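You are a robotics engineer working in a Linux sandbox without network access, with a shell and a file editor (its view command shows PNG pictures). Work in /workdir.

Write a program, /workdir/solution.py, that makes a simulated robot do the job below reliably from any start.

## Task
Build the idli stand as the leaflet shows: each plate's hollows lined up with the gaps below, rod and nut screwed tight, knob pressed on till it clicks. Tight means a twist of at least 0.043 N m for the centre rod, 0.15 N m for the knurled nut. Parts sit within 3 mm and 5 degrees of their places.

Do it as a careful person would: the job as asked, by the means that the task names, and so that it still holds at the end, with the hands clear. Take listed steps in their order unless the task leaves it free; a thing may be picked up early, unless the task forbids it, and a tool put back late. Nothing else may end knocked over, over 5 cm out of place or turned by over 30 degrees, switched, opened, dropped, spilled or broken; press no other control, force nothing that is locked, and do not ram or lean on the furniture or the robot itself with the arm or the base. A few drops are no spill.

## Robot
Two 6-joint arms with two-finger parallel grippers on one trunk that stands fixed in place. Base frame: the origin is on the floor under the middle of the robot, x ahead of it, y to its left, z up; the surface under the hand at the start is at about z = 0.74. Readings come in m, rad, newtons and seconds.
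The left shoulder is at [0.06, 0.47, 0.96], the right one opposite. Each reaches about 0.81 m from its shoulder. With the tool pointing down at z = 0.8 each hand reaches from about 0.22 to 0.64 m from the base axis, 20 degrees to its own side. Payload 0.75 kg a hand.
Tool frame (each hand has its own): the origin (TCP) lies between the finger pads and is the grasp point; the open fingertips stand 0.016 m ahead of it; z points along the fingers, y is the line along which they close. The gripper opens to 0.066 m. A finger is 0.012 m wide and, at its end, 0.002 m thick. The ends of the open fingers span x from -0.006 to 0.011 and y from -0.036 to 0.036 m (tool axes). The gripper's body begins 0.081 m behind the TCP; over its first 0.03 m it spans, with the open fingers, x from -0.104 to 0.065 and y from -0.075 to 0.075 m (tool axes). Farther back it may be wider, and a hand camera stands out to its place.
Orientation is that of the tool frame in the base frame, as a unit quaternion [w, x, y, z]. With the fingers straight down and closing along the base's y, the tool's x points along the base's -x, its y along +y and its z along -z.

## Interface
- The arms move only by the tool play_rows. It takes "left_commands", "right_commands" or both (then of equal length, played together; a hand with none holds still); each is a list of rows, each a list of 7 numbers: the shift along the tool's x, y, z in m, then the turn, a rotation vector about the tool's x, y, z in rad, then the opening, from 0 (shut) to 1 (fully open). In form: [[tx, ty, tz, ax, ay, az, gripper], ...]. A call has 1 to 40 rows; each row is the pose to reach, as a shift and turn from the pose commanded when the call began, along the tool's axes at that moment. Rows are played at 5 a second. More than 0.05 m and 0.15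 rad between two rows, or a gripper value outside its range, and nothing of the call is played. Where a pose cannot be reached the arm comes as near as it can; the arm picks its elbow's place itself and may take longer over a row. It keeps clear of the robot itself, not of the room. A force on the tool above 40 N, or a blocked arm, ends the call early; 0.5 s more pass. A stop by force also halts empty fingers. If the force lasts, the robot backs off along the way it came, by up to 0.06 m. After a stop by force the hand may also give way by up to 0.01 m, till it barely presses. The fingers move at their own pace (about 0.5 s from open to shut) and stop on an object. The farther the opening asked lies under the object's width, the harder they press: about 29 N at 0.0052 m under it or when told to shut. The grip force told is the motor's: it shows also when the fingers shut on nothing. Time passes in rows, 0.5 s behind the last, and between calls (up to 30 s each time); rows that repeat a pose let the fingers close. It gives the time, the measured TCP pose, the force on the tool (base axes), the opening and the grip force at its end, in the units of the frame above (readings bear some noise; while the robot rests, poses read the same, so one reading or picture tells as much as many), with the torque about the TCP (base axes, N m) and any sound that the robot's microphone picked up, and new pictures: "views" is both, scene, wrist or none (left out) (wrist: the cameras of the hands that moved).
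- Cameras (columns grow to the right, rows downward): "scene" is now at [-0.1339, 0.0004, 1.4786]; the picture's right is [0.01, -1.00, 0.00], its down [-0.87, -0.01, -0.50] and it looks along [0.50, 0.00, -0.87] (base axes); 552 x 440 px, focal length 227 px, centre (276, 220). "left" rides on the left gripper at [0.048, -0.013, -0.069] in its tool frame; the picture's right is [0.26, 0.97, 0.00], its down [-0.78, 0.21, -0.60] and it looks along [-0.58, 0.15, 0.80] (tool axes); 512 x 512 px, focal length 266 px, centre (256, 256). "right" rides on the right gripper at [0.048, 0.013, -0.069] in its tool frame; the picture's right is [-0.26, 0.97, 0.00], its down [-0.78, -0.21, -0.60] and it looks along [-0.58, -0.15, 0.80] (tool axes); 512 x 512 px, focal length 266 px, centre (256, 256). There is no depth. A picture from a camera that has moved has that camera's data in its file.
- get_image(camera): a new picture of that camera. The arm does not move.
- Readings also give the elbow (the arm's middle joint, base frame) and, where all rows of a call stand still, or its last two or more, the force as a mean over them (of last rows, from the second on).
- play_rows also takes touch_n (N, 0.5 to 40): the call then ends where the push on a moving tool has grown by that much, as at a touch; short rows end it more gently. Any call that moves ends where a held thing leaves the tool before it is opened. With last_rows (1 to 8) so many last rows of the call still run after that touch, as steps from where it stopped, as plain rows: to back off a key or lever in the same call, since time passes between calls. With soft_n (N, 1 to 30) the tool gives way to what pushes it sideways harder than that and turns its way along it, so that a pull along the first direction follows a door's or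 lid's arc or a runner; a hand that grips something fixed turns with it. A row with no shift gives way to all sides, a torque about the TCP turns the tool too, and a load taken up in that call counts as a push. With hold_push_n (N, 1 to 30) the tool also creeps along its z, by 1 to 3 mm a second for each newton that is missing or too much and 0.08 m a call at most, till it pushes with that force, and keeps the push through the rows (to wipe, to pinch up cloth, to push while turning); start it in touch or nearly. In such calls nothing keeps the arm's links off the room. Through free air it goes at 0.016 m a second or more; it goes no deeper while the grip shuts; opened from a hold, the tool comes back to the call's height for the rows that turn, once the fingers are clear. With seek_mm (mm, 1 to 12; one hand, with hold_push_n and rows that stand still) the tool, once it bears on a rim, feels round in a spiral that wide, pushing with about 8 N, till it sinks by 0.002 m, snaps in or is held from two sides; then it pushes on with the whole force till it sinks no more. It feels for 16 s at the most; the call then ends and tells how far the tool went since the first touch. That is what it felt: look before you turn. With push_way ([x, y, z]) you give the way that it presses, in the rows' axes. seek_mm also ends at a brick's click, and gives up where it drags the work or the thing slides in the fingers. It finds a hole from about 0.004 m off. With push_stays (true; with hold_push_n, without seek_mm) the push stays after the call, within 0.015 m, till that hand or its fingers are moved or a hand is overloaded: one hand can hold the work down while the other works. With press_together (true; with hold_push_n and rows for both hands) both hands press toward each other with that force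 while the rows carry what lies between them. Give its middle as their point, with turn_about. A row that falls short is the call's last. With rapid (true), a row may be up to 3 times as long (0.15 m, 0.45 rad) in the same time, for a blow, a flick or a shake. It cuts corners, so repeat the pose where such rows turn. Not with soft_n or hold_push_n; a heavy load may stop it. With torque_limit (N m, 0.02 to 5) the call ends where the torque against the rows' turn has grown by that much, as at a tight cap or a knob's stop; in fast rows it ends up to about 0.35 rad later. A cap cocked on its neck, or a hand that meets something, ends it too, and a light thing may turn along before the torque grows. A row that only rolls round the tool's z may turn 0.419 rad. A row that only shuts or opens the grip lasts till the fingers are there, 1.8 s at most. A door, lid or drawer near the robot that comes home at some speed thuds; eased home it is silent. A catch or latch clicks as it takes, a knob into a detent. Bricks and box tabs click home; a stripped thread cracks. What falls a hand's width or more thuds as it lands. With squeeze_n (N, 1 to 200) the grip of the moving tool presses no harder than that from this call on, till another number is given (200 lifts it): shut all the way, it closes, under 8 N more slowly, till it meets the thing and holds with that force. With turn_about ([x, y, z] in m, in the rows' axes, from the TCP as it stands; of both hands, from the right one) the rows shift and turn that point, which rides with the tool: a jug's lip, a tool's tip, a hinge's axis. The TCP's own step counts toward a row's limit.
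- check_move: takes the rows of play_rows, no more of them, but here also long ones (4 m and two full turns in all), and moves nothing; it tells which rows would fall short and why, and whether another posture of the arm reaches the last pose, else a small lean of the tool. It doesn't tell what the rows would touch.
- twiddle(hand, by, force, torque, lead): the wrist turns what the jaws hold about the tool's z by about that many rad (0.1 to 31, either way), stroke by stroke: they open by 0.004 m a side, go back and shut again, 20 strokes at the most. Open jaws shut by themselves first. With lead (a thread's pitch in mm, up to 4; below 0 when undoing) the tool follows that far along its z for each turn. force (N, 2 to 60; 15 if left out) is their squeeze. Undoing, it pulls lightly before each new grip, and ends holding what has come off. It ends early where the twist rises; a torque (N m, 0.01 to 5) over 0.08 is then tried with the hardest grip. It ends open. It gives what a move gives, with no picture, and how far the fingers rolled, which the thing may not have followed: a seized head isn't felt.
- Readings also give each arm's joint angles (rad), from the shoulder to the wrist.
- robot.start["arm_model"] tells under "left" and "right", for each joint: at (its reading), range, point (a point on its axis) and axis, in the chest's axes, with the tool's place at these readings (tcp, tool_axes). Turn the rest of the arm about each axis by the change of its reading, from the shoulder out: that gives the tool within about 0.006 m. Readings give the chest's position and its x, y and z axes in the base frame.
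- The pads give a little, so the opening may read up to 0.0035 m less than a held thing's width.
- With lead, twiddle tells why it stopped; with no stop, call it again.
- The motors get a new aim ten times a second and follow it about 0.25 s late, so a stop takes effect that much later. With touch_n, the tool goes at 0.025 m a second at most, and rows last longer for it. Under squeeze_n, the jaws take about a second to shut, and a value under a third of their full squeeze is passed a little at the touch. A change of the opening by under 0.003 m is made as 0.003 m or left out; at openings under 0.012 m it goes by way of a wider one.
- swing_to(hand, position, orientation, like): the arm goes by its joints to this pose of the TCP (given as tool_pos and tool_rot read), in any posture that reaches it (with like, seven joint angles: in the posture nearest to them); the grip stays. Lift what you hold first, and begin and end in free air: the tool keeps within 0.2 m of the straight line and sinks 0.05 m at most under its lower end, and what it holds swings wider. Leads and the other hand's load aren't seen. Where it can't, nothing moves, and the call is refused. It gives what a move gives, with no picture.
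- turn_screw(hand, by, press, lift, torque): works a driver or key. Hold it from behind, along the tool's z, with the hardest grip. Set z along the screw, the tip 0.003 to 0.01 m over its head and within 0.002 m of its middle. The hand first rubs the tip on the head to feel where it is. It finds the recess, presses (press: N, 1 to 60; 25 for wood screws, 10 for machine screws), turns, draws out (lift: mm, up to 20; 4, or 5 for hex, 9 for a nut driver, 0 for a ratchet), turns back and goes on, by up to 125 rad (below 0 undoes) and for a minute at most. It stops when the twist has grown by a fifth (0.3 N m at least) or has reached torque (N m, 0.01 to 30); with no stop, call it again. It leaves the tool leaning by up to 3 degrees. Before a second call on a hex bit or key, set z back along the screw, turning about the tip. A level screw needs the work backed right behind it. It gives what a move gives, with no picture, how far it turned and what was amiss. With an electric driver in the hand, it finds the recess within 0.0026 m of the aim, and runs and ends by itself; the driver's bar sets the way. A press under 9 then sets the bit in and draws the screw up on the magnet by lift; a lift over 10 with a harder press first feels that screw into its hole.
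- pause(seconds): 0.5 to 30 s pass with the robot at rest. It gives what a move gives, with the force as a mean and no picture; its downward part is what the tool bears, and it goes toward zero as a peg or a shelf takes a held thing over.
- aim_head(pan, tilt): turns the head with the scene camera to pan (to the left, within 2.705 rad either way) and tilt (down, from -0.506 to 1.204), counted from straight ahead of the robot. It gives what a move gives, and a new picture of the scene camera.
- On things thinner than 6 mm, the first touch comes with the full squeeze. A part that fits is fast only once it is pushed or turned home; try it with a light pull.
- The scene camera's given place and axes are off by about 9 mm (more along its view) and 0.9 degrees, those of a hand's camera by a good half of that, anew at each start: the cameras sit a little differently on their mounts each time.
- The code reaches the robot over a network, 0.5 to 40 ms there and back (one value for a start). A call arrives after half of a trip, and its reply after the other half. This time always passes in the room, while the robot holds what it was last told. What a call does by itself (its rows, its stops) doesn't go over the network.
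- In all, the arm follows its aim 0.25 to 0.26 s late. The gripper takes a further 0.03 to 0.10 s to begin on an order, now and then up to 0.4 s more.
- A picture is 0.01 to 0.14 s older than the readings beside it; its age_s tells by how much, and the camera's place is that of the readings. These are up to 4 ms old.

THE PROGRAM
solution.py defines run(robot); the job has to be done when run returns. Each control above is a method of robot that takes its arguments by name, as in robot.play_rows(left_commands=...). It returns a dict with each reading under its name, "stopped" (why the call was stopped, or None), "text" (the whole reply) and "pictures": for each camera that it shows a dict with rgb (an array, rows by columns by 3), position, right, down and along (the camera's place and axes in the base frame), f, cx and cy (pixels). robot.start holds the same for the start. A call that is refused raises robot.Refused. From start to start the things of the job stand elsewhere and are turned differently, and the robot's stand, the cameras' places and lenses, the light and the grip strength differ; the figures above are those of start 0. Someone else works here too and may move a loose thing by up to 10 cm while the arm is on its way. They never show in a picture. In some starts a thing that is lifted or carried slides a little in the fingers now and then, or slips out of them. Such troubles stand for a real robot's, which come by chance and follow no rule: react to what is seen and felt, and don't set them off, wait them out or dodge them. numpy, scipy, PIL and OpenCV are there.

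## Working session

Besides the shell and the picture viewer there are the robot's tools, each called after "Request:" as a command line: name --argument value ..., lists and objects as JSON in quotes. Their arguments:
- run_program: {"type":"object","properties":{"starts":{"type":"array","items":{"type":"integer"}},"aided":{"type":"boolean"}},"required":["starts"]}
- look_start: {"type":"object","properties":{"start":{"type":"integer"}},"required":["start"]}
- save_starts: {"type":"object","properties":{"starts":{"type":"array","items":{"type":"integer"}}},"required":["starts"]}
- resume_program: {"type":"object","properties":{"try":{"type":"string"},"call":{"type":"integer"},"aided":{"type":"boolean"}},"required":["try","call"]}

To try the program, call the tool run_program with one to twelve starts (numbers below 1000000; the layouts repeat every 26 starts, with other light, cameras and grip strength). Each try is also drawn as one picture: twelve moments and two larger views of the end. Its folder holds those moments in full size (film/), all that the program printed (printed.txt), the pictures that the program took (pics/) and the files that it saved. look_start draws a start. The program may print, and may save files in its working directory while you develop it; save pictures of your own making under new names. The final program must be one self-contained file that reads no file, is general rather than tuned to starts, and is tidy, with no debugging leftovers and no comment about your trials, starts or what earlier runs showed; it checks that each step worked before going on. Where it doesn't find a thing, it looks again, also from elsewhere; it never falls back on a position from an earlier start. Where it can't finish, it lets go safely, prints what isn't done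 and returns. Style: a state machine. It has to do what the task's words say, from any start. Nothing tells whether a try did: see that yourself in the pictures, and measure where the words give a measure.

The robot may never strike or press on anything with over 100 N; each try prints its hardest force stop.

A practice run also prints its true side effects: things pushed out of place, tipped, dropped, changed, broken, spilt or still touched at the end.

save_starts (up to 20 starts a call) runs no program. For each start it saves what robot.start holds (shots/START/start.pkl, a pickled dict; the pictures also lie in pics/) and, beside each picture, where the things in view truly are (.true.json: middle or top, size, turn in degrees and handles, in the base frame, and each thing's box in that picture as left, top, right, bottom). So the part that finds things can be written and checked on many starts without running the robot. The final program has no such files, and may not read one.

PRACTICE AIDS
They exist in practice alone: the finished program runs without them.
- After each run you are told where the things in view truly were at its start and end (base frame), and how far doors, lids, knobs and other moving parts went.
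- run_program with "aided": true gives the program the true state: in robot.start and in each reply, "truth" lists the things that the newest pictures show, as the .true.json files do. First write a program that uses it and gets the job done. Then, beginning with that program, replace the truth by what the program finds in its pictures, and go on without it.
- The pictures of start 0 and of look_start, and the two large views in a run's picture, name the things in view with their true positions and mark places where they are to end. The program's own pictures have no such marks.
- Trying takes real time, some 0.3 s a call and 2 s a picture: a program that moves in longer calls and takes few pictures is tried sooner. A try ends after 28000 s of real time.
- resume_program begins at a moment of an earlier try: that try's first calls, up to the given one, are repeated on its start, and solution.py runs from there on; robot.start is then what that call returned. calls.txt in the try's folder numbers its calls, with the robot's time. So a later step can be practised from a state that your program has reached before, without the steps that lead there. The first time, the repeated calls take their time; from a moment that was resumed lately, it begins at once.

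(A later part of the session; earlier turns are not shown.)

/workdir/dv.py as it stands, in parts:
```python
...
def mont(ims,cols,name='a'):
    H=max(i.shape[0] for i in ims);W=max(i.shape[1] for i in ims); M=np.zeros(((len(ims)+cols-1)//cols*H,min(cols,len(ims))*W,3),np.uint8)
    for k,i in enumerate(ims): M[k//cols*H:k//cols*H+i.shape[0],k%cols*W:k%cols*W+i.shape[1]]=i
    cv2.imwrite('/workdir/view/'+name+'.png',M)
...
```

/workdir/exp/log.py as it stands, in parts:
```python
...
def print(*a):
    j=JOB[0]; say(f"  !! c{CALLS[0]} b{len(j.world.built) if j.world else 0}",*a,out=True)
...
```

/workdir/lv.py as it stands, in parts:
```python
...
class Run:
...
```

Request:
run_program --starts '[0,1,2,3,4,6,7,8]' --aided true

```text
start 0: the program ran to its end; ended at 1247 s after 460 calls; force stops 0; side effects: none; picture: runs/035_start0/film.png
truly, at the start (base frame, m): three-legged stand foot middle [0.522, 0.0, 0.766], turned -90.0 degrees; idli plate middle [0.581, 0.35, 0.764], turned -80.0 degrees; spacer sleeve middle [0.439, 0.229, 0.759], turned 120.0 degrees; idli plate middle [0.387, 0.417, 0.762], turned -154.0 degrees; spacer sleeve middle [0.371, 0.175, 0.759], turned -36.0 degrees; idli plate middle [0.582, 0.167, 0.764], turned -172.0 degrees; spacer sleeve middle [0.343, -0.117, 0.759], turned -90.0 degrees; idli plate middle [0.667, -0.344, 0.762], turned -83.0 degrees; spacer sleeve middle [0.315, 0.06, 0.747], turned 15.0 degrees; idli plate middle [0.39, -0.419, 0.762], turned -24.0 degrees; spacer sleeve middle [0.367, -0.012, 0.759], turned -143.0 degrees; wide washer middle [0.495, -0.135, 0.763], turned -90.0 degrees; centre rod middle [0.395, 0.125, 0.845], turned -90.0 degrees; knurled nut middle [0.418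, 0.025, 0.758], turned -167.0 degrees; black lifting knob middle [0.675, -0.134, 0.753], turned -150.0 degrees; green work board middle [0.495, 0.0, 0.755], turned -90.0 degrees
truly, at the end (base frame, m): three-legged stand foot middle [0.369, -0.101, 0.766], turned -30.0 degrees; idli plate middle [0.581, 0.35, 0.764], turned -80.0 degrees; idli plate middle [0.387, 0.418, 0.762], turned -153.0 degrees; idli plate middle [0.582, 0.167, 0.764], turned -172.0 degrees; spacer sleeve middle [0.476, -0.279, 0.759], turned -108.0 degrees; idli plate middle [0.666, -0.344, 0.762], turned -83.0 degrees; spacer sleeve middle [0.315, 0.06, 0.747], turned 15.0 degrees; idli plate middle [0.39, -0.42, 0.762], turned -24.0 degrees; spacer sleeve middle [0.517, -0.359, 0.759], turned 179.0 degrees; wide washer middle [0.495, -0.135, 0.763], turned -90.0 degrees; centre rod middle [0.395, 0.125, 0.845], turned -90.0 degrees; knurled nut middle [0.418, 0.025, 0.758], turned -167.0 degrees; black lifting knob middle [0.675, -0.134, 0.753], turned -150.0 degrees
  !! c123 b1 PICK: the rod is not where it was
  !! c179 b1 PICK: the rod is not where it was
  !! c235 b1 PICK: the rod is not where it was
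  !! c291 b1 PICK: the rod is not where it was
  !! c347 b1 PICK: the rod is not where it was
  !! c403 b1 PICK: the rod is not where it was
  !! c459 b1 PICK: the rod is not where it was
  !! c459 b1 Not done: rod, plate, sleeve, plate, sleeve, plate, sleeve, plate, sleeve, plate, sleeve, washer, nut, knob
END built 1 calls 460 pics 185 clock 1247 cpu 229

start 1: the program ran to its end; ended at 1585 s after 853 calls; force stops 0; side effects: idli plate4 is still touched; picture: runs/035_start1/film.png
truly, at the start (base frame, m): three-legged stand foot middle [0.514, 0.028, 0.766], turned 179.0 degrees; idli plate middle [0.529, 0.4, 0.764], turned -80.0 degrees; spacer sleeve middle [0.316, 0.208, 0.759], turned -3.0 degrees; idli plate middle [0.357, 0.394, 0.764], turned -15.0 degrees; spacer sleeve middle [0.301, 0.123, 0.759], turned -98.0 degrees; idli plate middle [0.52, 0.225, 0.764], turned -50.0 degrees; spacer sleeve middle [0.4, -0.172, 0.759], turned 3.0 degrees; idli plate middle [0.568, -0.307, 0.764], turned -109.0 degrees; spacer sleeve middle [0.322, 0.074, 0.759], turned 135.0 degrees; idli plate middle [0.326, -0.38, 0.761], turned -146.0 degrees; spacer sleeve middle [0.338, 0.013, 0.759], turned -91.0 degrees; wide washer middle [0.447, -0.086, 0.763], turned -90.0 degrees; centre rod middle [0.345, 0.174, 0.845], turned -90.0 degrees; knurled nut middle [0.625, -0.114, 0.752], turned -57.0 degrees; black lifting knob middle [0.374, -0.08, 0.765], turned -37.0 degrees; green work board middle [0.446, 0.049, 0.755], turned -90.0 degrees
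truly, at the end (base frame, m): idli plate middle [0.442, 0.088, 0.791], turned -70.0 degrees; idli plate middle [0.441, 0.089, 0.875], turned 110.0 degrees; idli plate middle [0.442, 0.089, 0.819], turned 109.0 degrees; idli plate middle [0.442, 0.089, 0.847], turned 169.0 degrees; idli plate middle [0.273, -0.506, 1.079], turned -55.0 degrees; spacer sleeve middle [0.442, 0.089, 0.895], turned -80.0 degrees; wide washer middle [0.447, -0.086, 0.763], turned -90.0 degrees; centre rod middle [0.442, 0.089, 0.865], turned -91.0 degrees; knurled nut middle [0.626, -0.114, 0.752], turned -55.0 degrees; black lifting knob middle [0.374, -0.08, 0.765], turned -37.0 degrees
  !! c274 b3 THREAD: the sleeve doesn't go over the tip
  !! c387 b4 THREAD: the plate doesn't sit where it belongs
  !! c480 b5 THREAD: the sleeve doesn't sit where it belongs
  !! c503 b5 PICK: the sleeve is not in the fingers
  !! c583 b5 THREAD: the sleeve doesn't sit where it belongs
  !! c851 b10 THREAD: the plate doesn't sit where it belongs
  !! c852 b10 RECOVER: there is no place to put the plate down
  !! c852 b10 Not done: plate, sleeve, washer, nut, knob
END built 10 calls 853 pics 117 clock 1585 cpu 181

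start 2: the program ran to its end; ended at 1988 s after 1047 calls; force stops 0; side effects: none; picture: runs/035_start2/film.png
truly, at the start (base frame, m): three-legged stand foot middle [0.522, 0.0, 0.766], turned -90.0 degrees; idli plate middle [0.581, 0.35, 0.764], turned -80.0 degrees; spacer sleeve middle [0.307, 0.238, 0.748], turned -90.0 degrees; idli plate middle [0.383, 0.413, 0.764], turned -175.0 degrees; spacer sleeve middle [0.442, -0.088, 0.759], turned -171.0 degrees; idli plate middle [0.57, 0.175, 0.764], turned -50.0 degrees; spacer sleeve middle [0.414, 0.027, 0.759], turned -144.0 degrees; idli plate middle [0.681, -0.32, 0.761], turned -97.0 degrees; spacer sleeve middle [0.651, -0.117, 0.759], turned -116.0 degrees; idli plate middle [0.374, -0.372, 0.764], turned -98.0 degrees; spacer sleeve middle [0.316, -0.177, 0.747], turned -146.0 degrees; wide washer middle [0.495, -0.135, 0.763], turned -90.0 degrees; centre rod middle [0.395, 0.125, 0.845], turned -90.0 degrees; knurled nut middle [0.31, -0.001, 0.746], turned 125.0 degrees; black lifting knob middle [0.642, -0.204, 0.765], turned -3.0 degrees; green work board middle [0.495, 0.0, 0.755], turned -90.0 degrees
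truly, at the end (base frame, m): idli plate middle [0.417, 0.075, 0.791], turned -87.0 degrees; idli plate middle [0.417, 0.075, 0.875], turned -147.0 degrees; idli plate middle [0.417, 0.075, 0.819], turned 92.0 degrees; idli plate middle [0.417, 0.075, 0.847], turned -87.0 degrees; idli plate middle [0.417, 0.075, 0.903], turned 32.0 degrees; knurled nut middle [0.417, 0.075, 0.938], turned 29.0 degrees; black lifting knob middle [0.417, 0.075, 0.96], turned -12.0 degrees
  !! c405 b6 PICK: the plate is not where it was
  !! c644 b10 PICK: the right arm was stopped: stopped in row 6 (right hand): the held thing left the tool; the commanded pose is now the measured one
  !! c744 b10 THREAD: the plate doesn't sit where it belongs
END built 15 calls 1047 pics 153 clock 1988 cpu 217

start 3: the program did not end by itself; ended at 135 s after 47 calls; force stops 0; side effects: none; picture: runs/035_start3/film.png
truly, at the start (base frame, m): three-legged stand foot middle [0.523, -0.106, 0.766], turned -89.0 degrees; idli plate middle [0.577, 0.244, 0.764], turned -79.0 degrees; spacer sleeve middle [0.315, 0.003, 0.747], turned -153.0 degrees; idli plate middle [0.373, 0.301, 0.763], turned 113.0 degrees; spacer sleeve middle [0.342, -0.101, 0.759], turned 6.0 degrees; idli plate middle [0.568, 0.069, 0.764], turned -49.0 degrees; idli plate middle [0.63, -0.521, 0.762], turned -62.0 degrees; spacer sleeve middle [0.369, -0.339, 0.759], turned 80.0 degrees; idli plate middle [0.401, -0.546, 0.761], turned -86.0 degrees; spacer sleeve middle [0.404, -0.427, 0.759], turned -87.0 degrees; wide washer middle [0.497, -0.242, 0.763], turned -89.0 degrees; centre rod middle [0.394, 0.017, 0.845], turned -89.0 degrees; knurled nut middle [0.562, -0.211, 0.758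], turned 152.0 degrees; black lifting knob middle [0.379, -0.222, 0.765], turned -126.0 degrees; green work board middle [0.496, -0.107, 0.755], turned -89.0 degrees
truly, at the end (base frame, m): three-legged stand foot middle [0.523, -0.106, 0.766], turned -89.0 degrees; idli plate middle [0.577, 0.244, 0.764], turned -79.0 degrees; idli plate middle [0.373, 0.301, 0.763], turned 113.0 degrees; spacer sleeve middle [0.342, -0.101, 0.759], turned 6.0 degrees; idli plate middle [0.568, 0.069, 0.764], turned -49.0 degrees; spacer sleeve middle [0.676, -0.113, 0.748], turned 91.0 degrees; idli plate middle [0.63, -0.521, 0.762], turned -62.0 degrees; idli plate middle [0.401, -0.546, 0.761], turned -86.0 degrees; wide washer middle [0.497, -0.242, 0.763], turned -89.0 degrees; centre rod middle [0.394, 0.017, 0.845], turned -89.0 degrees; knurled nut middle [0.562, -0.211, 0.758], turned 152.0 degrees; black lifting knob middle [0.379, -0.222, 0.765], turned -126.0 degrees; green work board middle [0.496, -0.107, 0.755], turned -89.0 degrees

start 4: the program ran to its end; ended at 872 s after 348 calls; force stops 2, the hardest at 41 N; side effects: none; picture: runs/035_start4/film.png
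truly, at the start (base frame, m): three-legged stand foot middle [0.461, -0.01, 0.766], turned 92.0 degrees; idli plate middle [0.531, 0.35, 0.764], turned -80.0 degrees; spacer sleeve middle [0.328, 0.068, 0.759], turned -39.0 degrees; idli plate middle [0.339, 0.422, 0.762], turned -88.0 degrees; spacer sleeve middle [0.377, -0.085, 0.759], turned 107.0 degrees; idli plate middle [0.52, 0.175, 0.764], turned -50.0 degrees; spacer sleeve middle [0.261, -0.208, 0.747], turned -180.0 degrees; idli plate middle [0.58, -0.413, 0.764], turned 127.0 degrees; spacer sleeve middle [0.308, -0.171, 0.759], turned -11.0 degrees; idli plate middle [0.334, -0.368, 0.764], turned 23.0 degrees; spacer sleeve middle [0.337, -0.072, 0.759], turned 147.0 degrees; wide washer middle [0.445, -0.135, 0.763], turned -90.0 degrees; centre rod middle [0.345, 0.125, 0.845], turned -90.0 degrees; knurled nut middle [0.402, -0.15, 0.758], turned 87.0 degrees; black lifting knob middle [0.566, -0.071, 0.765], turned -50.0 degrees; green work board middle [0.445, 0.0, 0.755], turned -90.0 degrees
truly, at the end (base frame, m): three-legged stand foot middle [0.366, 0.065, 0.766], turned 120.0 degrees; idli plate middle [0.531, 0.35, 0.764], turned -80.0 degrees; idli plate middle [0.339, 0.422, 0.762], turned -88.0 degrees; idli plate middle [0.519, 0.177, 0.767], turned -51.0 degrees; idli plate middle [0.58, -0.413, 0.764], turned 127.0 degrees; idli plate middle [0.334, -0.368, 0.764], turned 23.0 degrees; centre rod middle [0.534, 0.239, 0.767], turned -139.0 degrees; knurled nut middle [0.402, -0.15, 0.758], turned 87.0 degrees; black lifting knob middle [0.566, -0.071, 0.765], turned -50.0 degrees
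  !! c125 b1 PLANT_ROD: the left arm was stopped: stopped in row 2 (left hand): the force on the tool passed its limit at 41 N (the readings are from after the stop); the commanded pose is now the measured one
  !! c133 b1 SET_DOWN: the left arm was stopped: stopped in row 2 (left hand): the force on the tool passed its limit at 41 N (the readings are from after the stop); the commanded pose is now the measured one
  !! c149 b1 PICK: the rod is not where it was
  !! c197 b1 CHOOSE: no rod is to be seen
  !! c247 b1 CHOOSE: no rod is to be seen
  !! c297 b1 CHOOSE: no rod is to be seen
  !! c347 b1 CHOOSE: no rod is to be seen
  !! c347 b1 Not done: rod, plate, sleeve, plate, sleeve, plate, sleeve, plate, sleeve, plate, sleeve, washer, nut, knob
END built 1 calls 348 pics 125 clock 872 cpu 162

start 6: the program ran to its end; ended at 1367 s after 661 calls; force stops 1, the hardest at 40 N; side effects: none; picture: runs/035_start6/film.png
truly, at the start (base frame, m): three-legged stand foot middle [0.484, -0.063, 0.766], turned -103.0 degrees; idli plate middle [0.541, 0.364, 0.764], turned 84.0 degrees; spacer sleeve middle [0.39, 0.115, 0.759], turned 3.0 degrees; idli plate middle [0.343, 0.357, 0.764], turned 170.0 degrees; spacer sleeve middle [0.288, -0.116, 0.759], turned -154.0 degrees; idli plate middle [0.52, 0.136, 0.764], turned -49.0 degrees; spacer sleeve middle [0.364, 0.161, 0.759], turned 130.0 degrees; idli plate middle [0.609, -0.401, 0.763], turned -15.0 degrees; spacer sleeve middle [0.629, -0.24, 0.747], turned 52.0 degrees; idli plate middle [0.334, -0.365, 0.764], turned -24.0 degrees; spacer sleeve middle [0.342, -0.121, 0.759], turned -25.0 degrees; wide washer middle [0.449, -0.175, 0.763], turned -89.0 degrees; centre rod middle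 [0.346, 0.083, 0.845], turned -89.0 degrees; knurled nut middle [0.319, -0.056, 0.758], turned 66.0 degrees; black lifting knob middle [0.665, -0.11, 0.753], turned -57.0 degrees; green work board middle [0.447, -0.04, 0.755], turned -89.0 degrees
truly, at the end (base frame, m): three-legged stand foot middle [0.324, 0.046, 0.766], turned -164.0 degrees; idli plate middle [0.327, 0.034, 0.791], turned -164.0 degrees; idli plate middle [0.343, 0.357, 0.764], turned 170.0 degrees; spacer sleeve middle [0.288, -0.116, 0.759], turned -154.0 degrees; idli plate middle [0.52, 0.136, 0.764], turned -49.0 degrees; idli plate middle [0.528, -0.119, 0.764], turned 38.0 degrees; spacer sleeve middle [0.629, -0.24, 0.747], turned 52.0 degrees; idli plate middle [0.334, -0.365, 0.764], turned -24.0 degrees; spacer sleeve middle [0.342, -0.121, 0.759], turned -25.0 degrees; wide washer middle [0.449, -0.175, 0.763], turned -89.0 degrees; centre rod middle [0.327, 0.034, 0.865], turned -86.0 degrees; knurled nut middle [0.493, -0.319, 0.758], turned 26.0 degrees; black lifting knob middle [0.665, -0.11, 0.753], turned -57.0 degrees
  !! c262 b2 THREAD: the plate doesn't sit where it belongs
  !! c344 b3 PICK: the sleeve is not in the fingers
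  !! c405 b3 PICK: the washer is not where it was
  !! c480 b3 PICK: the sleeve is not in the fingers
  !! c557 b3 PICK: the sleeve is not in the fingers
  !! c579 b3 SURVEY: the left arm was stopped: stopped in row 6 (left hand): the force on the tool passed its limit at 40 N (the readings are from after the stop); the commanded pose is now the measured one
  !! c659 b3 PICK: the sleeve is not in the fingers
  !! c659 b3 Not done: sleeve, plate, sleeve, plate, sleeve, plate, sleeve, plate, sleeve, washer, nut, knob
END built 3 calls 661 pics 154 clock 1367 cpu 210

start 7: the program ran to its end; ended at 697 s after 333 calls; force stops 1, the hardest at 40 N; side effects: idli spacer2 is still touched; idli board is still touched; idli plate3 is still touched; picture: runs/035_start7/film.png
truly, at the start (base frame, m): three-legged stand foot middle [0.472, -0.1, 0.766], turned -90.0 degrees; idli plate middle [0.531, 0.25, 0.764], turned -80.0 degrees; spacer sleeve middle [0.388, -0.038, 0.759], turned -95.0 degrees; idli plate middle [0.359, 0.245, 0.764], turned -15.0 degrees; spacer sleeve middle [0.289, 0.111, 0.759], turned -27.0 degrees; idli plate middle [0.52, 0.075, 0.764], turned -50.0 degrees; spacer sleeve middle [0.309, 0.034, 0.759], turned 44.0 degrees; idli plate middle [0.514, -0.5, 0.764], turned -164.0 degrees; spacer sleeve middle [0.26, -0.188, 0.748], turned 94.0 degrees; idli plate middle [0.338, -0.456, 0.764], turned -1.0 degrees; spacer sleeve middle [0.582, -0.269, 0.759], turned -163.0 degrees; wide washer middle [0.445, -0.235, 0.763], turned -90.0 degrees; centre rod middle [0.345, 0.025, 0.845], turned -90.0 degrees; knurled nut middle [0.525, -0.202, 0.758], turned -20.0 degrees; black lifting knob middle [0.323, -0.075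, 0.765], turned -68.0 degrees; green work board middle [0.445, -0.1, 0.755], turned -90.0 degrees
truly, at the end (base frame, m): three-legged stand foot middle [0.455, -0.211, 0.766], turned -71.0 degrees; idli plate middle [0.531, 0.25, 0.764], turned -80.0 degrees; idli plate middle [0.359, 0.245, 0.764], turned -15.0 degrees; idli plate middle [0.52, 0.075, 0.764], turned -50.0 degrees; spacer sleeve middle [0.454, -0.056, 0.826], turned 41.0 degrees; idli plate middle [0.467, -0.208, 0.791], turned 87.0 degrees; idli plate middle [0.338, -0.456, 0.764], turned -1.0 degrees; centre rod middle [0.467, -0.207, 0.865], turned -117.0 degrees; black lifting knob middle [0.323, -0.075, 0.765], turned -68.0 degrees; green work board middle [0.445, -0.1, 0.755], turned -90.0 degrees; idli stand leaflet middle [0.804, 0.029, 0.873], turned -107.0 degrees
  !! c238 b3 PICK: the sleeve is not in the fingers
  !! c318 b3 THREAD: a straight move is out of reach
  !! c322 b3 SET_DOWN: a straight move is out of reach
  !! c327 b3 SET_DOWN: a straight move is out of reach
  !! c331 b3 SET_DOWN: a straight move is out of reach
  !! c331 b3 RECOVER: a straight move is out of reach
  !! c331 b3 RECOVER: a straight move is out of reach
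  !! c331 b3 Not done: sleeve, plate, sleeve, plate, sleeve, plate, sleeve, plate, sleeve, washer, nut, knob
END built 3 calls 333 pics 68 clock 697 cpu 118

start 8: the program ran to its end; ended at 1087 s after 414 calls; force stops 0; side effects: none; picture: runs/035_start8/film.png
truly, at the start (base frame, m): three-legged stand foot middle [0.466, -0.089, 0.766], turned -6.0 degrees; idli plate middle [0.625, 0.277, 0.764], turned -80.0 degrees; spacer sleeve middle [0.351, 0.11, 0.748], turned 90.0 degrees; idli plate middle [0.453, 0.271, 0.764], turned -15.0 degrees; spacer sleeve middle [0.547, 0.1, 0.759], turned -138.0 degrees; idli plate middle [0.634, -0.075, 0.764], turned 93.0 degrees; spacer sleeve middle [0.406, -0.004, 0.759], turned 66.0 degrees; idli plate middle [0.665, -0.459, 0.764], turned 23.0 degrees; spacer sleeve middle [0.699, -0.231, 0.759], turned 127.0 degrees; idli plate middle [0.428, -0.456, 0.764], turned -64.0 degrees; spacer sleeve middle [0.653, -0.21, 0.759], turned -53.0 degrees; wide washer middle [0.54, -0.209, 0.763], turned -90.0 degrees; centre rod middle [0.44, 0.051, 0.845], turned -90.0 degrees; knurled nut middle [0.646, -0.316, 0.758], turned 120.0 degrees; black lifting knob middle [0.482, -0.322, 0.765], turned 95.0 degrees; green work board middle [0.54, -0.074, 0.755], turned -90.0 degrees
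truly, at the end (base frame, m): three-legged stand foot middle [0.413, -0.135, 0.766], turned -30.0 degrees; idli plate middle [0.625, 0.277, 0.764], turned -80.0 degrees; idli plate middle [0.453, 0.271, 0.764], turned -15.0 degrees; idli plate middle [0.634, -0.075, 0.764], turned 93.0 degrees; idli plate middle [0.665, -0.459, 0.764], turned 23.0 degrees; idli plate middle [0.428, -0.456, 0.764], turned -64.0 degrees; spacer sleeve middle [0.653, -0.21, 0.759], turned -53.0 degrees; wide washer middle [0.54, -0.209, 0.763], turned -90.0 degrees; centre rod middle [0.44, 0.051, 0.845], turned -90.0 degrees; black lifting knob middle [0.482, -0.322, 0.765], turned 95.0 degrees
  !! c77 b1 PICK: the rod is not where it was
  !! c133 b1 PICK: the rod is not where it was
  !! c189 b1 PICK: the rod is not where it was
  !! c245 b1 PICK: the rod is not where it was
  !! c301 b1 PICK: the rod is not where it was
  !! c357 b1 PICK: the rod is not where it was
  !! c413 b1 PICK: the rod is not where it was
  !! c413 b1 Not done: rod, plate, sleeve, plate, sleeve, plate, sleeve, plate, sleeve, plate, sleeve, washer, nut, knob
END built 1 calls 414 pics 178 clock 1087 cpu 216
```

```bash
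cd /workdir; cat runs/035_start3/printed.txt | tail -5; tail -3 runs/035_start3/calls.txt; ls runs/035_start3; for s in 0 1 2 4 6 7 8; do echo == $s; grep -E "calibrated|saw rod" runs/035_start$s/log.txt | head -3 | cut -c1-150; done
```

```text
45 132.1 s play_rows
46 134.4 s play_rows
47 135.2 s play_rows
calls.txt
film
film.png
pics
printed.txt
solution.py
== 0
    calibrated [493.3  -0.4   1.4] 0.13
    saw rod [392.9 124.4 902. ] y0 m0.58  ERR [-2.1 -0.6] tt0 z[0.752, 0.938]
    saw rod [393.4 124.4 902. ] y0 m0.57  ERR [-1.6 -0.6] tt0 z[0.752, 0.938]
== 1
    calibrated [444.1  49.8  16.2] 0.14
    saw rod [342.7 173.2 902. ] y0 m0.68  ERR [-2.3 -0.8] tt0 z[0.752, 0.938]
    saw rod [342.6 173.3 902. ] y0 m0.67  ERR [-2.4 -0.7] tt0 z[0.752, 0.938]
== 2
    calibrated [492.3   4.6  14.1] 0.14
    saw rod [391.6 129.  902. ] y0 m0.51  ERR [-3.4  4. ] tt0 z[0.752, 0.938]
    saw rod [390.9 128.6 902. ] y0 m0.58  ERR [-4.1  3.6] tt0 z[0.752, 0.938]
== 4
    calibrated [434.1   1.2   3. ] 0.14
    saw rod [334.3 126.  902. ] y0 m0.49  ERR [-10.7   1. ] tt0 z[0.752, 0.938]
    saw rod [334.4 125.9 902. ] y0 m0.63  ERR [-10.6   0.9] tt0 z[0.752, 0.938]
== 6
    calibrated [447.4 -44.6  15.8] 0.14
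    saw rod [346.1  79.1 902. ] y0 m0.61  ERR [ 0.1 -3.9] tt0 z[0.752, 0.938]
    saw rod [346.   79.1 902. ] y0 m0.40  ERR [-0.  -3.9] tt0 z[0.752, 0.938]
== 7
    calibrated [ 441.9 -105.5  -15.6] 0.16
    saw rod [344.3  21.2 902. ] y0 m0.64  ERR [-0.7 -3.8] tt0 z[0.752, 0.938]
    saw rod [344.3  21.2 902. ] y0 m0.60  ERR [-0.7 -3.8] tt0 z[0.752, 0.938]
== 8
    calibrated [537.3 -73.    6.6] 0.13
    saw rod [437.4  51.6 902. ] y0 m0.64  ERR [-2.6  0.6] tt0 z[0.752, 0.938]
    saw rod [437.6  51.9 902. ] y0 m0.62  ERR [-2.4  0.9] tt0 z[0.752, 0.938]
```

```bash
cd /workdir && cat > lg.sh <<'EOF'
#!/bin/bash
# lg.sh RUN FROMCALL TOCALL : log between two calls
awk -v a=$2 -v b=$3 '/^[0-9]+s call/{c=$3} c>=a&&c<=b' /workdir/runs/$1*/log.txt | sed 's/  */ /g; s/\[ /[/g' | cut -c1-${4:-150}
EOF
chmod +x lg.sh; for s in 1 2; do echo == $s; grep -E " stand " runs/035_start$s/log.txt | sed 's/  */ /g' | awk '{$1="";print}' | cut -c1-110 | sed 's/\[[^]]*\] y/y/; s/ tt0.*//' | paste - - -; done
```

```text
== 1
 foot y80 m0.80 ERR [-2.5 1.6] dy1	 foot y80 m0.73 ERR [-1.9 1.2] dy1	 foot y80 m0.49 ERR [-1.4 1. ] dy1
 foot y80 m0.42 ERR [-1.9 1.7] dy0	 plate y21 m0.38 ERR [-1.6 0.3] dy0	 plate y21 m0.71 ERR [-1.8 1. ] dy0
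 plate y21 m0.67 ERR [-1.6 1. ] dy0	 plate y21 m0.65 ERR [-2. 0.6] dy0	 plate y21 m0.42 ERR [-1.6 -0.1] dy1
 plate y-160 m0.62 ERR [-1.3 -0. ] dy1	 plate y-160 m0.67 ERR [-1.5 0.7] dy1	 plate y-160 m0.72 ERR [-1.7 0.9] dy1
 plate y-160 m0.68 ERR [-1.7 0.9] dy1	 plate y-160 m0.61 ERR [-1.8 1. ] dy1	 plate y-160 m0.51 ERR [-1.8 0.4] dy1
 plate y20 m0.65 ERR [-2.1 0.9] dy1	 plate y20 m0.64 ERR [-1.9 1.2] dy1	 plate y20 m0.62 ERR [-2.2 0.5] dy1
 plate y-160 m0.67 ERR [-1.8 0.4] dy0	 plate y-160 m0.67 ERR [-1.6 0.4] dy0	 plate y-160 m0.58 ERR [-1.2 0.7] dy0
== 2
 foot y50 m0.73 ERR [-2.9 4.7] dy1	 foot y50 m0.50 ERR [-4.1 3.8] dy1	 foot y50 m0.42 ERR [-4. 3.9] dy1
 foot y55 m0.46 ERR [-3.7 4.2] dy1	 plate y-5 m0.26 ERR [-3.6 3.2] dy0	 plate y-5 m0.15 ERR [-3.4 2.8] dy0
 plate y175 m0.26 ERR [-2.9 3.2] dy1	 plate y175 m0.45 ERR [-2.2 3.5] dy1	 plate y175 m0.40 ERR [-2.3 3.9] dy1
 plate y175 m0.42 ERR [-2.2 4.1] dy1	 plate y-5 m0.45 ERR [-2.1 3.1] dy1	 plate y-5 m0.35 ERR [-2.2 3.1] dy1
 plate y-5 m0.27 ERR [-3.2 3.1] dy1	 plate y55 m0.27 ERR [-3.8 3.9] dy0	 plate y55 m0.49 ERR [-3. 3.8] dy0
 plate y55 m0.38 ERR [-3. 3.9] dy0	 plate y55 m0.47 ERR [-3. 4.] dy0	 plate y55 m0.31 ERR [-2.1 4. ] dy1
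 plate y-6 m0.44 ERR [-2.5 3.3] dy1	 plate y-6 m0.32 ERR [-3.2 2.9] dy1	 plate y-6 m0.23 ERR [-2.8 3.8] dy1
 plate y-6 m0.40 ERR [-2.4 3.8] dy1	 plate y-6 m0.32 ERR [-2.4 2.9] dy1	 plate y-6 m0.28 ERR [-3.1 3. ] dy1
 plate y-6 m0.25 ERR [-3. 2.9] dy1	 plate y3 m0.38 ERR [-3.1 3.4] dy1	 plate y3 m0.39 ERR [-2.6 3.2] dy1
 plate y3 m0.29 ERR [-2.7 3.4] dy1	 plate y3 m0.23 ERR [-3.2 3.2] dy1	
```

```bash
cd /workdir && ./lg.sh 035_start0 100 124 | tail -22; ./lg.sh 035_start8 60 78 | tail -12; ./lg.sh 035_start4 100 150; sed -n 40,80p dv.py
```

```text
266s call 104 SET_DOWN built 0
 pic 30 r
 hold [5.5 -0.2 14.3] by [-0.5 -0.2 0.5] [-0.1 0.3 -0.3] m0.44 ERR [-2.1 -0.9] dy0 tt0 z[0.794, 0.823]
 settle [0.6 0.1 -0.7] 0.6deg
 lower z787.6 False [0.5 0.9 1.3] F[0.7 0. 5.6] Tz0.20 gap22.4 fg29.5
 grip 38 z788.8 F[1.8 1.2 -1.8] Tz0.08 gap38.4 fg0.1
280s call 113 INSPECT built 1
 pic 31 r
 stand foot [374.1 -90. 773.8] y120 m0.52 ERR [-1.7 -0.7] dy-0 tt0 z[0.752, 0.78]
284s call 115 CHOOSE built 1
 plan left rod [393.1 123.4 902. ] y0 m0.00 pitch 0.52 cost 0.3 
284s call 115 PICK built 1
 pic 32 l
 stand foot [373.4 -90.5 773.9] y120 m0.62 ERR [-2.4 -1.2] dy0 tt0 z[0.752, 0.78]
 pic 33 l
 saw rod [392.9 124.4 902. ] y0 m0.58 ERR [-2.1 -0.6] tt0 z[0.752, 0.938]
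 pic 34 l
 !! c123 b1 PICK: the rod is not where it was
309s call 123 RECOVER built 1
 grip 39 z788.9 F[-0.2 -0.4 -1.1] Tz0.00 gap39.5 fg0.1
189s call 71 INSPECT built 1
 pic 25 r
 stand foot [417.5 -123.8 773.9] y0 m0.51 ERR [-2.3 -0.5] dy0 tt0 z[0.752, 0.78]
192s call 73 CHOOSE built 1
 plan right rod [436.5 52.3 902. ] y0 m0.00 pitch 0.52 cost 0.2 
192s call 73 PICK built 1
 pic 26 r
 saw rod [437.4 51.6 902. ] y0 m0.64 ERR [-2.6 0.6] tt0 z[0.752, 0.938]
 pic 27 r
 !! c77 b1 PICK: the rod is not where it was
199s call 77 RECOVER built 1
281s call 113 PLANT_ROD built 1
 pic 32 l
 hold [9.4 0.1 13.5] by [4.9 0.1 0.3] [-0.1 1.7 -0. ] m-0.14 ERR [-14. 1.2] tt3 z[0.781, 0.967]
 >> stopped in row 2 (left hand): the force on the tool passed its limit at 41 N (the readings are from after the stop); the commanded pose is now the
 !! c125 b1 PLANT_ROD: the left arm was stopped: stopped in row 2 (left hand): the force on the tool passed its limit at 41 N (the readings are from a
293s call 125 RECOVER built 1
294s call 126 SET_DOWN built 1
 pic 33 l
 hold [13.8 -0.1 14.3] by [4.4 -0.2 0.8] [0.4 1.7 0. ] m0.27 ERR [-14.3 3.7] tt5 z[0.764, 0.95]
 >> stopped in row 2 (left hand): the force on the tool passed its limit at 41 N (the readings are from after the stop); the commanded pose is now the
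 !! c133 b1 SET_DOWN: the left arm was stopped: stopped in row 2 (left hand): the force on the tool passed its limit at 41 N (the readings are from af
304s call 133 RECOVER built 1
306s call 134 SET_DOWN built 1
 pic 34 l
 hold [12. -0.2 12.8] by [-1.8 -0. -1.5] [0. 0.5 -0. ] m-0.23 ERR [-5.1 -2.2] tt13 z[0.767, 0.953]
 settle [1.1 0.1 -0.3] 0.2deg
 lower z894.1 True [1.6 -1.4 -0.8] F[8.2 -4.2 16.4] Tz0.05 gap7.0 fg32.7
 grip 23 z892.4 F[-1.7 1. 2.1] Tz-0.04 gap23.0 fg0.0
318s call 145 CHOOSE built 1
 plan left rod [454.9 259.9 882. ] y-30 m0.00 pitch 0.00 cost 0.0 
318s call 145 PICK built 1
 pic 35 l
 stand foot [344.2 59.6 773.8] y30 m0.64 ERR [-10.1 1.3] dy0 tt0 z[0.752, 0.78]
 travel miss [0.4 1.7 -5.6]
 pic 36 l
 !! c149 b1 PICK: the rod is not where it was
328s call 149 RECOVER built 1
    cv2.putText(im,label,(3,12),0,.45,(0,255,255),1)
    return im
def top(v,c,hw,px,grid=5,label=''): return rect(v,c,np.array([0,-1.,0]),np.array([1.,0,0]),hw,hw,px,grid,label)
def side(v,c,hw,hh,px,grid=5,label=''):
    d=unit(at_height(np.array(c)-v.pos,0)); return rect(v,c,np.cross(d,UP),UP,hw,hh,px,grid,label)
def crop(v,c,half,size=250,label='',pts=(),img=None,gamma=.7):
    u=v.project(np.array(c,float)); h=half*v.f/((np.array(c)-v.pos)@v.axes[2]); k=size/2/h
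    src=(255*np.clip(v.colours()/230.,0,1)**gamma) if img is None else img
    M=np.array([[k,0,size/2-k*(u[0]-.5)-.5],[0,k,size/2-k*(u[1]-.5)-.5]])
    im=np.clip(cv2.warpAffine(src.astype(np.float32),M,(size,size),flags=cv2.INTER_CUBIC),0,255).astype(np.uint8)
    im=(np.dstack([im]*3) if im.ndim==2 else im[...,::-1]).copy()
    for P,col in zip(pts,[(0,0,255),(0,255,255),(255,0,0),(255,0,255)]):
        P=np.asarray(P)
        if not len(P): continue
        for p in ((v.project(P) if P.shape[-1]==3 else P)-u)*k+size/2: cv2.circle(im,(int(p[0]*4-2),int(p[1]*4-2)),3,col,-1,cv2.LINE_AA,2)
    cv2.putText(im,label,(3,12),0,.42,(0,255,255),1); return im
def mont(ims,cols,name='a'):
    H=max(i.shape[0] for i in ims);W=max(i.shape[1] for i in ims); M=np.zeros(((len(ims)+cols-1)//cols*H,min(cols,len(ims))*W,3),np.uint8)
    for k,i in enumerate(ims): M[k//cols*H:k//cols*H+i.shape[0],k%cols*W:k%cols*W+i.shape[1]]=i
    cv2.imwrite('/workdir/view/'+name+'.png',M)
def plot(series,W=380,H=300,label='',lim=None):
    im=np.full((H,W,3),255,np.uint8); P=np.concatenate([np.c_[x,y] for x,y in series]); lo,hi=(P.min(0),P.max(0)) if lim is None else map(np.array,lim); sp=hi-lo+1e-9
    for (x,y),col in zip(series,[(255,0,0),(0,0,255),(0,150,0),(0,0,0),(200,0,200),(0,150,200)]*9):
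        u=(np.c_[x,y]-lo)/sp*[W-30,-(H-40)]+[20,H-15]; u=u.astype(np.int32); cv2.polylines(im,[u],False,col,1)
        for p in u: cv2.circle(im,tuple(map(int,p)),1,col,-1)
    cv2.putText(im,f'{label} x[{lo[0]:.3g},{hi[0]:.3g}] y[{lo[1]:.3g},{hi[1]:.3g}]',(3,12),0,.42,(0,0,0),1); return im
def gauge(D):
    """maps true points to the calibrated frame"""
    from alltruth import things
    b=[t for t in things(D['s']%26) if 'board' in t['name']][0]; y=(b['yaw']+90)*DEG
    return lambda p: at_height(D['board'],0)+rot_z(D['board'][2]-y)@(np.array(p)-at_height(b['centre'],0))
RUNS=['024_start27','024_start28','024_start33','024_start37','024_start48','024_start49','022_start32','022_start35']
def truepart(D,t,g=None):
    g=g or gauge(D); k=[k for n,k in KN.items() if n in t['name']][0]; p=at_height(g(t['centre']),t['foot_top_z'][1]-k.above); y=t['yaw']*DEG+D['board'][2]
    if k is FOOT: p=p+.0135*heading(y+np.pi/2)
    if k is ROD: k=SOCKET; p[2]=.761
    if t['tilt']: p[2]=t['centre'][2]+.006*(k is PLATE)
    return Part(k,p,rot_z(y+np.pi/2*(k is PLATE)-np.pi/2*(k is FOOT)))
```

```bash
cd /workdir && ./lg.sh 035_start4 100 112 | tail -12; python3 - <<'EOF'
from lv import *
R=Run('035_start4'); R0=Run('035_start0'); R8=Run('035_start8')
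ims=[cv2.resize(r[n].rgb[...,::-1],(400,400)) for r,n in ((R,31),(R,32),(R,33),(R,34),(R0,34),(R8,27))]
mont(ims,3)
for n in (31,32,33,34): print(R[n].tool[0]*1e3,[t for t in R[n].e['truth'] if 'rod' in t['name'] or 'foot' in t['name']])
EOF
```

```text
[336.38 123.85 973.18] [{'name': 'three-legged stand foot', 'centre': [0.366, 0.065, 0.766], 'size': [0.128, 0.111, 0.028], 'yaw': 120.0, 'tilt': 0, 'foot_top_z': [0.752, 0.78]}, {'name': 'centre rod', 'centre': [0.345, 0.125, 0.845], 'size': [0.019, 0.019, 0.185], 'yaw': -90.0, 'tilt': 0, 'foot_top_z': [0.752, 0.938]}]
[345.9   55.93 967.36] [{'name': 'three-legged stand foot', 'centre': [0.366, 0.065, 0.766], 'size': [0.128, 0.111, 0.028], 'yaw': 120.0, 'tilt': 0, 'foot_top_z': [0.752, 0.78]}, {'name': 'centre rod', 'centre': [0.354, 0.062, 0.874], 'size': [0.019, 0.019, 0.185], 'yaw': -98.0, 'tilt': 3, 'foot_top_z': [0.781, 0.967]}]
[462.33 258.27 939.23] [{'name': 'three-legged stand foot', 'centre': [0.366, 0.065, 0.766], 'size': [0.128, 0.111, 0.028], 'yaw': 120.0, 'tilt': 0, 'foot_top_z': [0.752, 0.78]}, {'name': 'centre rod', 'centre': [0.465, 0.261, 0.857], 'size': [0.019, 0.019, 0.185], 'yaw': -77.0, 'tilt': 5, 'foot_top_z': [0.764, 0.95]}]
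[464.67 255.26 941.05] [{'name': 'three-legged stand foot', 'centre': [0.366, 0.065, 0.766], 'size': [0.128, 0.111, 0.028], 'yaw': 120.0, 'tilt': 0, 'foot_top_z': [0.752, 0.78]}, {'name': 'centre rod', 'centre': [0.46, 0.263, 0.86], 'size': [0.019, 0.019, 0.185], 'yaw': -78.0, 'tilt': 13, 'foot_top_z': [0.767, 0.953]}]
```

View /workdir/view/a.png

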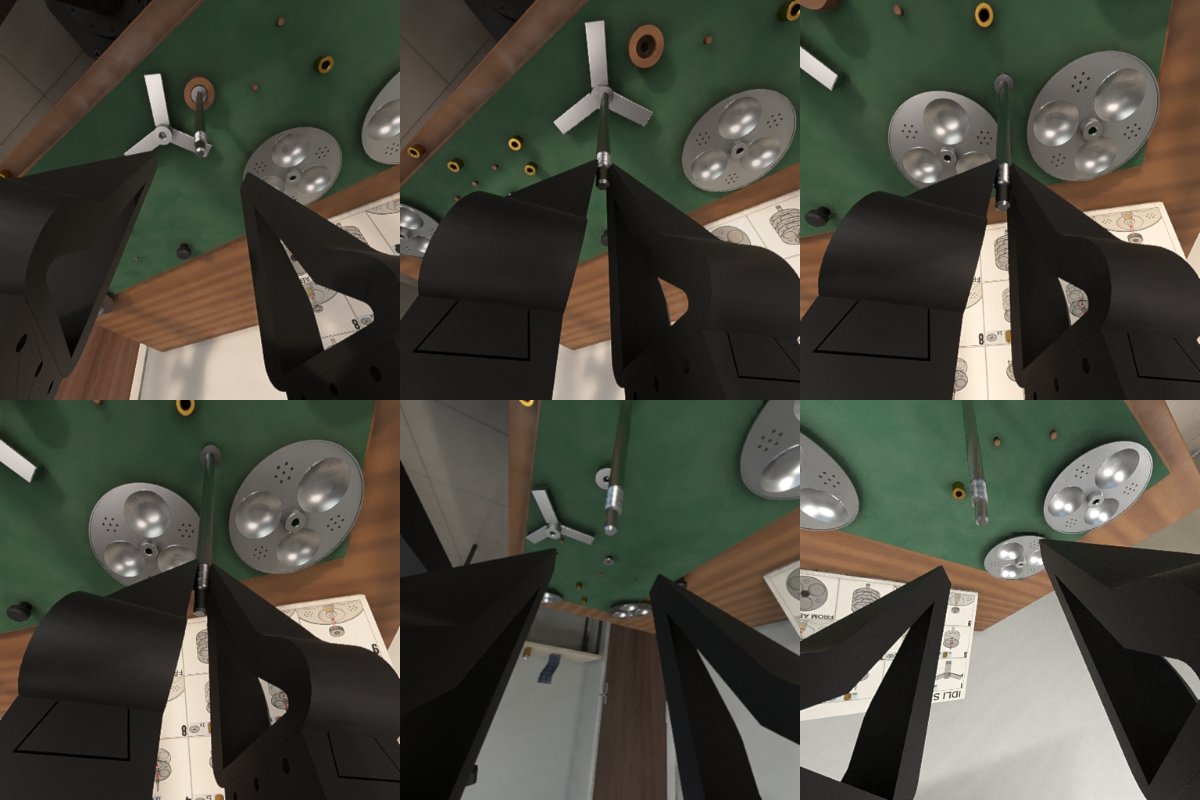

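```bash
cd /workdir && ./lg.sh 035_start4 85 112 | tail -12;  ./lg.sh 035_start1 240 505
```

```text
245s call 97 CHOOSE built 1
 plan left rod [333.7 124.9 902. ] y0 m0.00 pitch 0.00 cost 0.0 
245s call 97 PICK built 1
 pic 29 l
 stand foot [344.4 59.7 773.9] y30 m0.65 ERR [-10. 1.5] dy0 tt0 z[0.752, 0.78]
 pic 30 l
 saw rod [334.3 126. 902. ] y0 m0.49 ERR [-10.7 1. ] tt0 z[0.752, 0.938]
 pic 31 l
 saw rod [334.4 125.9 902. ] y0 m0.63 ERR [-10.6 0.9] tt0 z[0.752, 0.938]
 settle [-1.1 -0.3 -1.6] 0.2deg
 settle [-0.5 0.4 0.3] 0.1deg
 grip 0 z915.3 F[1.5 -1.8 -0.9] Tz-0.02 gap6.7 fg32.9
510s call 251 THREAD built 3
 travel miss [3.1 -2.7 -5. ]
 pic 40 r
 hold [4.9 -0. 14. ] by [-1.4 -0. 1. ] [-0. 3.3 0. ] m0.30 ERR [-0.2 0.9] tt1 z[0.977, 0.993]
 settle [0.5 -0.3 0.9] 1.0deg
 lower z972.5 False [-2.4 0.1 11.7] F[-3.9 -10.1 -0.8] Tz0.15 gap14.5 fg33.0
 lower z972.5 False [-1.8 1.6 12.6] F[-0.6 1.4 2.7] Tz-0.14 gap14.5 fg32.9
 lower z972.5 False [-1. -1.5 12.5] F[-3.5 -6.8 1.3] Tz-0.10 gap14.5 fg32.8
 lower z972.5 False [-1.3 -0.4 9.6] F[-5.8 -10.5 0.4] Tz-0.10 gap14.5 fg32.8
 lower z972.5 False [-2.5 0.1 13. ] F[-5. -13.3 -0.6] Tz-0.03 gap14.4 fg32.2
 lower z972.5 False [-1.3 0.4 13.5] F[-4.3 -10. 0.2] Tz0.04 gap14.4 fg33.0
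 !! c274 b3 THREAD: the sleeve doesn't go over the tip
544s call 274 RECOVER built 3
545s call 275 SET_DOWN built 3
 travel miss [0.4 2.4 -4.5]
 pic 41 r
 hold [5.8 -0. 14.7] by [0.9 -0. 0.7] [-0. -0.4 -0. ] m0.35 ERR [1. -0.2] tt2 z[0.791, 0.807]
 settle [0.2 0.8 1.5] 0.8deg
 lower z771.1 False [1.7 -0.1 1.1] F[-11.7 -13.1 9.1] Tz0.09 gap14.4 fg33.1
 grip 30 z769.4 F[2. 2.5 0.2] Tz-0.08 gap30.4 fg0.0
564s call 288 CHOOSE built 3
 plan right sleeve [321.7 73.8 759.4] y0 m0.00 pitch 0.91 cost 1.4 
564s call 288 PICK built 3
 travel miss [1.5 -0.5 5.1]
 pic 42 r
 stand plate [439.4 87. 796.9] y21 m0.67 ERR [-1.6 1. ] dy0 tt0 z[0.779, 0.803]
 travel miss [0.8 2.9 4.1]
 pic 43 r
 saw sleeve [320. 73.8 759.4] y-0 m0.55 ERR [-2. -0.2] tt0 z[0.752, 0.767]
 travel miss [-1.6 4.8 3.9]
 pic 44 r
 saw sleeve [320. 74.1 759.8] y-0 m0.58 ERR [-2. 0.1] tt0 z[0.752, 0.767]
 settle [0.8 -0.8 -1.7] 1.2deg
 settle [0.2 0.4 0.4] 0.2deg
 grip 0 z770.9 F[-1.3 -6.1 3. ] Tz-0.17 gap14.5 fg32.7
598s call 301 THREAD built 3
 travel miss [4.8 -1.1 3.6]
 pic 45 r
 hold [4.3 -0. 11.9] by [-0.3 -0. -0.3] [-0. -0.6 -0. ] m0.36 ERR [-1.1 1.2] tt1 z[0.985, 1.001]
 settle [-0.3 0.6 -0.7] 0.5deg
 lower z971.3 True [-1.3 -0.9 -0.7] F[1.2 3.9 2.6] Tz-0.15 gap14.5 fg33.1
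 lower z945.3 True [-0.7 -0.1 -1.3] F[2.8 4. 3.4] Tz-0.19 gap14.5 fg33.1
 lower z825.3 True [-0.9 0.8 -2.2] F[-4.7 -12.3 4.2] Tz-0.14 gap14.5 fg33.1
 lower z816.3 False [-0.1 2. 5.2] F[-3.8 -7.4 5.5] Tz-0.23 gap14.5 fg33.0
 grip 30 z821.0 F[1.5 4.1 -0.7] Tz-0.09 gap30.5 fg0.1
633s call 332 INSPECT built 4
 pic 46 r
 stand plate [440. 88.6 796.8] y21 m0.65 ERR [-2. 0.6] dy0 tt0 z[0.779, 0.803]
637s call 334 CHOOSE built 4
 plan right plate [571.9 -304.2 770. ] y0 m0.00 pitch 0.91 cost 1.2 
637s call 334 PICK built 4
 travel miss [-1.8 -2.4 -8.4]
 pic 47 r
 saw plate [569. -304.6 769.3] y102 m0.68 ERR [1. 2.4] dy1 tt0 z[0.752, 0.776]
 travel miss [0.3 3.6 -9.3]
 pic 48 r
 saw plate [569.2 -304.6 769.2] y102 m0.54 ERR [1.2 2.4] dy1 tt0 z[0.752, 0.776]
 settle [-1. 0. -0.5] 0.5deg
 settle [0. 0.4 0.7] 0.4deg
 grip 0 z781.9 F[-4.3 -3.1 4.1] Tz0.04 gap20.4 fg33.2
666s call 348 THREAD built 4
 pic 49 r
 hold [6.5 -0. 12.6] by [0.1 -0. -0. ] [0.3 0. 0.1] m0.33 ERR [-1. 1.] dy0 tt2 z[0.967, 0.997]
 settle [-0.9 0.3 -0.4] 0.5deg
 lower z972.8 False [1.2 0.6 8.8] F[1.4 2.6 3. ] Tz-0.17 gap20.4 fg32.7
 lower z972.8 False [2.1 -1. 5. ] F[2.4 3.7 1.9] Tz-0.17 gap20.4 fg32.9
 lower z972.8 True [0.3 0. 0.1] F[0.4 -0.9 2.4] Tz-0.15 gap20.4 fg33.4
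 lower z946.8 False [0.2 0.3 24.6] F[-1.6 -0.7 2.2] Tz-0.17 gap20.4 fg33.1
 lower z946.8 False [0.9 0.8 21.9] F[1.6 2.8 2.8] Tz-0.16 gap20.4 fg32.5
 lower z946.8 False [0.4 -0.6 17.7] F[0.4 1. 2.7] Tz-0.21 gap20.4 fg33.1
 lower z946.8 False [0.6 0. 17.8] F[-1.1 -0.8 2.8] Tz-0.17 gap20.4 fg33.4
 lower z946.8 False [0.9 1.1 10.5] F[0.4 1.6 3.5] Tz-0.17 gap20.4 fg33.5
 lower z946.8 False [0.6 1.1 3.1] F[-0.5 0.3 2.5] Tz-0.17 gap20.4 fg33.0
 lower z841.8 False [2. 1.9 40. ] F[-0.9 -1.3 4. ] Tz-0.21 gap20.4 fg33.5
 lower z832.8 False [0.6 1.1 47.4] F[-0.5 0.5 4.4] Tz-0.21 gap20.4 fg33.1
 !! c387 b4 THREAD: the plate doesn't sit where it belongs
722s call 387 RECOVER built 4
726s call 388 SET_DOWN built 4
 travel miss [-0.2 4.7 -7.8]
 pic 50 r
 hold [10. -0. 15.7] by [3.5 0. 3.1] [-0.7 -0.1 -0.7] m0.40 ERR [1.2 2. ] dy0 tt2 z[0.782, 0.812]
 settle [-1.7 -0.6 1.8] 0.9deg
 lower z786.0 False [1.4 0.3 4.5] F[2.4 2.1 0.6] Tz-0.01 gap20.3 fg33.0
 grip 36 z786.7 F[-0.3 0.2 -0.3] Tz-0.10 gap36.2 fg0.1
744s call 398 CHOOSE built 4
 plan left plate [517.3 225. 770. ] y0 m0.00 pitch 0.91 cost 1.2 
744s call 398 PICK built 4
 travel miss [5.9 -4.2 -8.8]
 pic 51 l
 stand plate [440.4 87.9 797.1] y21 m0.42 ERR [-1.6 -0.1] dy1 tt0 z[0.779, 0.803]
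 pic 52 l
 saw plate [516.5 225.5 769.8] y41 m0.66 ERR [-3.5 0.5] dy1 tt0 z[0.752, 0.776]
 pic 53 l
 saw plate [516.6 225.5 769.7] y41 m0.62 ERR [-3.4 0.5] dy1 tt0 z[0.752, 0.776]
 settle [0.6 -0.9 0.6] 0.6deg
 settle [0.1 -0.2 -0.2] 0.4deg
 grip 0 z783.8 F[-4. 1.5 4. ] Tz0.04 gap20.6 fg33.3
780s call 412 THREAD built 4
 pic 54 l
 hold [6.5 0.1 13.8] by [0.3 0.1 0.1] [0.1 0.1 0. ] m0.46 ERR [-2. 0.] dy0 tt1 z[0.969, 0.995]
 settle [-0.3 0. -0.7] 0.6deg
 lower z974.4 True [0.1 -0.2 -0.4] F[0.1 0.2 2. ] Tz0.15 gap20.5 fg32.8
 lower z948.4 True [-0.6 0.5 -1.5] F[0.4 -1.7 3. ] Tz0.16 gap20.5 fg32.9
 lower z843.4 True [0. 0.1 -1.5] F[-0.2 0.4 2.2] Tz0.24 gap20.5 fg32.6
 lower z834.4 False [-0.1 -0.1 5. ] F[-2.6 2.3 6.2] Tz0.06 gap20.5 fg33.0
 grip 37 z838.8 F[3.5 -7.4 -1.4] Tz0.15 gap36.5 fg0.0
820s call 440 INSPECT built 5
 pic 55 l
 stand plate [440.7 88. 825. ] y-160 m0.62 ERR [-1.3 -0. ] dy1 tt0 z[0.807, 0.831]
825s call 442 CHOOSE built 5
 plan right sleeve [338.7 14.1 759.4] y0 m0.00 pitch 0.91 cost 1.4 
825s call 442 PICK built 5
 travel miss [-6.2 2.8 0.9]
 pic 56 r
 stand plate [440.5 88.7 824.9] y-160 m0.67 ERR [-1.5 0.7] dy1 tt0 z[0.807, 0.831]
 pic 57 r
 saw sleeve [336.8 13.3 759.4] y0 m0.55 ERR [-1.2 0.3] tt0 z[0.752, 0.767]
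 pic 58 r
 saw sleeve [336.8 13.4 759.6] y0 m0.62 ERR [-1.2 0.4] tt0 z[0.752, 0.767]
 settle [-0.2 -0.2 1.3] 0.2deg
 settle [-0.1 0.1 -0.6] 0.2deg
 grip 0 z771.5 F[-2.1 -6.1 4.3] Tz-0.18 gap14.4 fg33.5
862s call 456 THREAD built 5
 pic 59 r
 hold [5. -0. 11.8] by [-0.3 -0. -0.8] [0. -0.4 -0. ] m0.35 ERR [-1.3 0.9] tt0 z[0.98, 0.995]
 settle [0.3 0.8 1. ] 0.1deg
 lower z971.7 True [-0.4 0.4 -0.4] F[2.1 5.3 3.6] Tz-0.17 gap14.4 fg32.8
 lower z945.7 False [0.2 1.1 12.8] F[-0.4 2.8 4.8] Tz-0.15 gap14.4 fg33.2
 lower z945.7 True [-0.1 0.8 0.2] F[-4.6 -9.6 0.2] Tz0.11 gap14.4 fg33.4
 lower z853.7 False [0. 1.2 73.5] F[-0.9 0.1 4.5] Tz-0.20 gap14.4 fg32.9
 lower z844.7 False [0.4 1.2 83.5] F[-3.3 -7.1 -4. ] Tz0.18 gap14.4 fg32.9
 !! c480 b5 THREAD: the sleeve doesn't sit where it belongs
891s call 480 RECOVER built 5
893s call 481 SET_DOWN built 5
 pic 60 r
 hold [4.9 -0. 12.4] by [-0. 0. 0.6] [0. 0. 0.] m0.21 ERR [-0.5 0.8] tt1 z[0.795, 0.811]
 settle [-0.7 0.6 -1.3] 0.2deg
 lower z769.5 False [0.7 0.4 1.1] F[-9.9 -7.3 12.2] Tz0.05 gap14.4 fg32.6
 grip 30 z770.5 F[2.6 0.9 -2.5] Tz0.06 gap30.4 fg0.0
911s call 491 CHOOSE built 5
 plan right sleeve [450.3 -230.2 759.4] y-80 m0.00 pitch 0.78 cost 1.6 
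911s call 491 PICK built 5
 pic 61 r
 stand plate [440.3 88.9 825. ] y-160 m0.72 ERR [-1.7 0.9] dy1 tt0 z[0.807, 0.831]
 pic 62 r
 saw sleeve [450.8 -228.5 761.8] y-150 t8@-136 m0.54 ERR [0.8 1.5] tt0 z[0.752, 0.767]
 pic 63 r
 saw sleeve [450.4 -229.3 759. ] y-0 m0.66 ERR [0.4 0.7] tt0 z[0.752, 0.767]
 settle [-0.7 -0.3 -0. ] 0.3deg
 settle [0.5 0.1 -0.7] 0.6deg
 grip 0 z772.7 F[2.8 2.8 -5.4] Tz-0.10 gap0.0 fg25.9
 !! c503 b5 PICK: the sleeve is not in the fingers
939s call 503 RECOVER built 5
 grip 16 z771.9 F[-0.6 -0.9 -0.2] Tz-0.01 gap16.0 fg0.1
```

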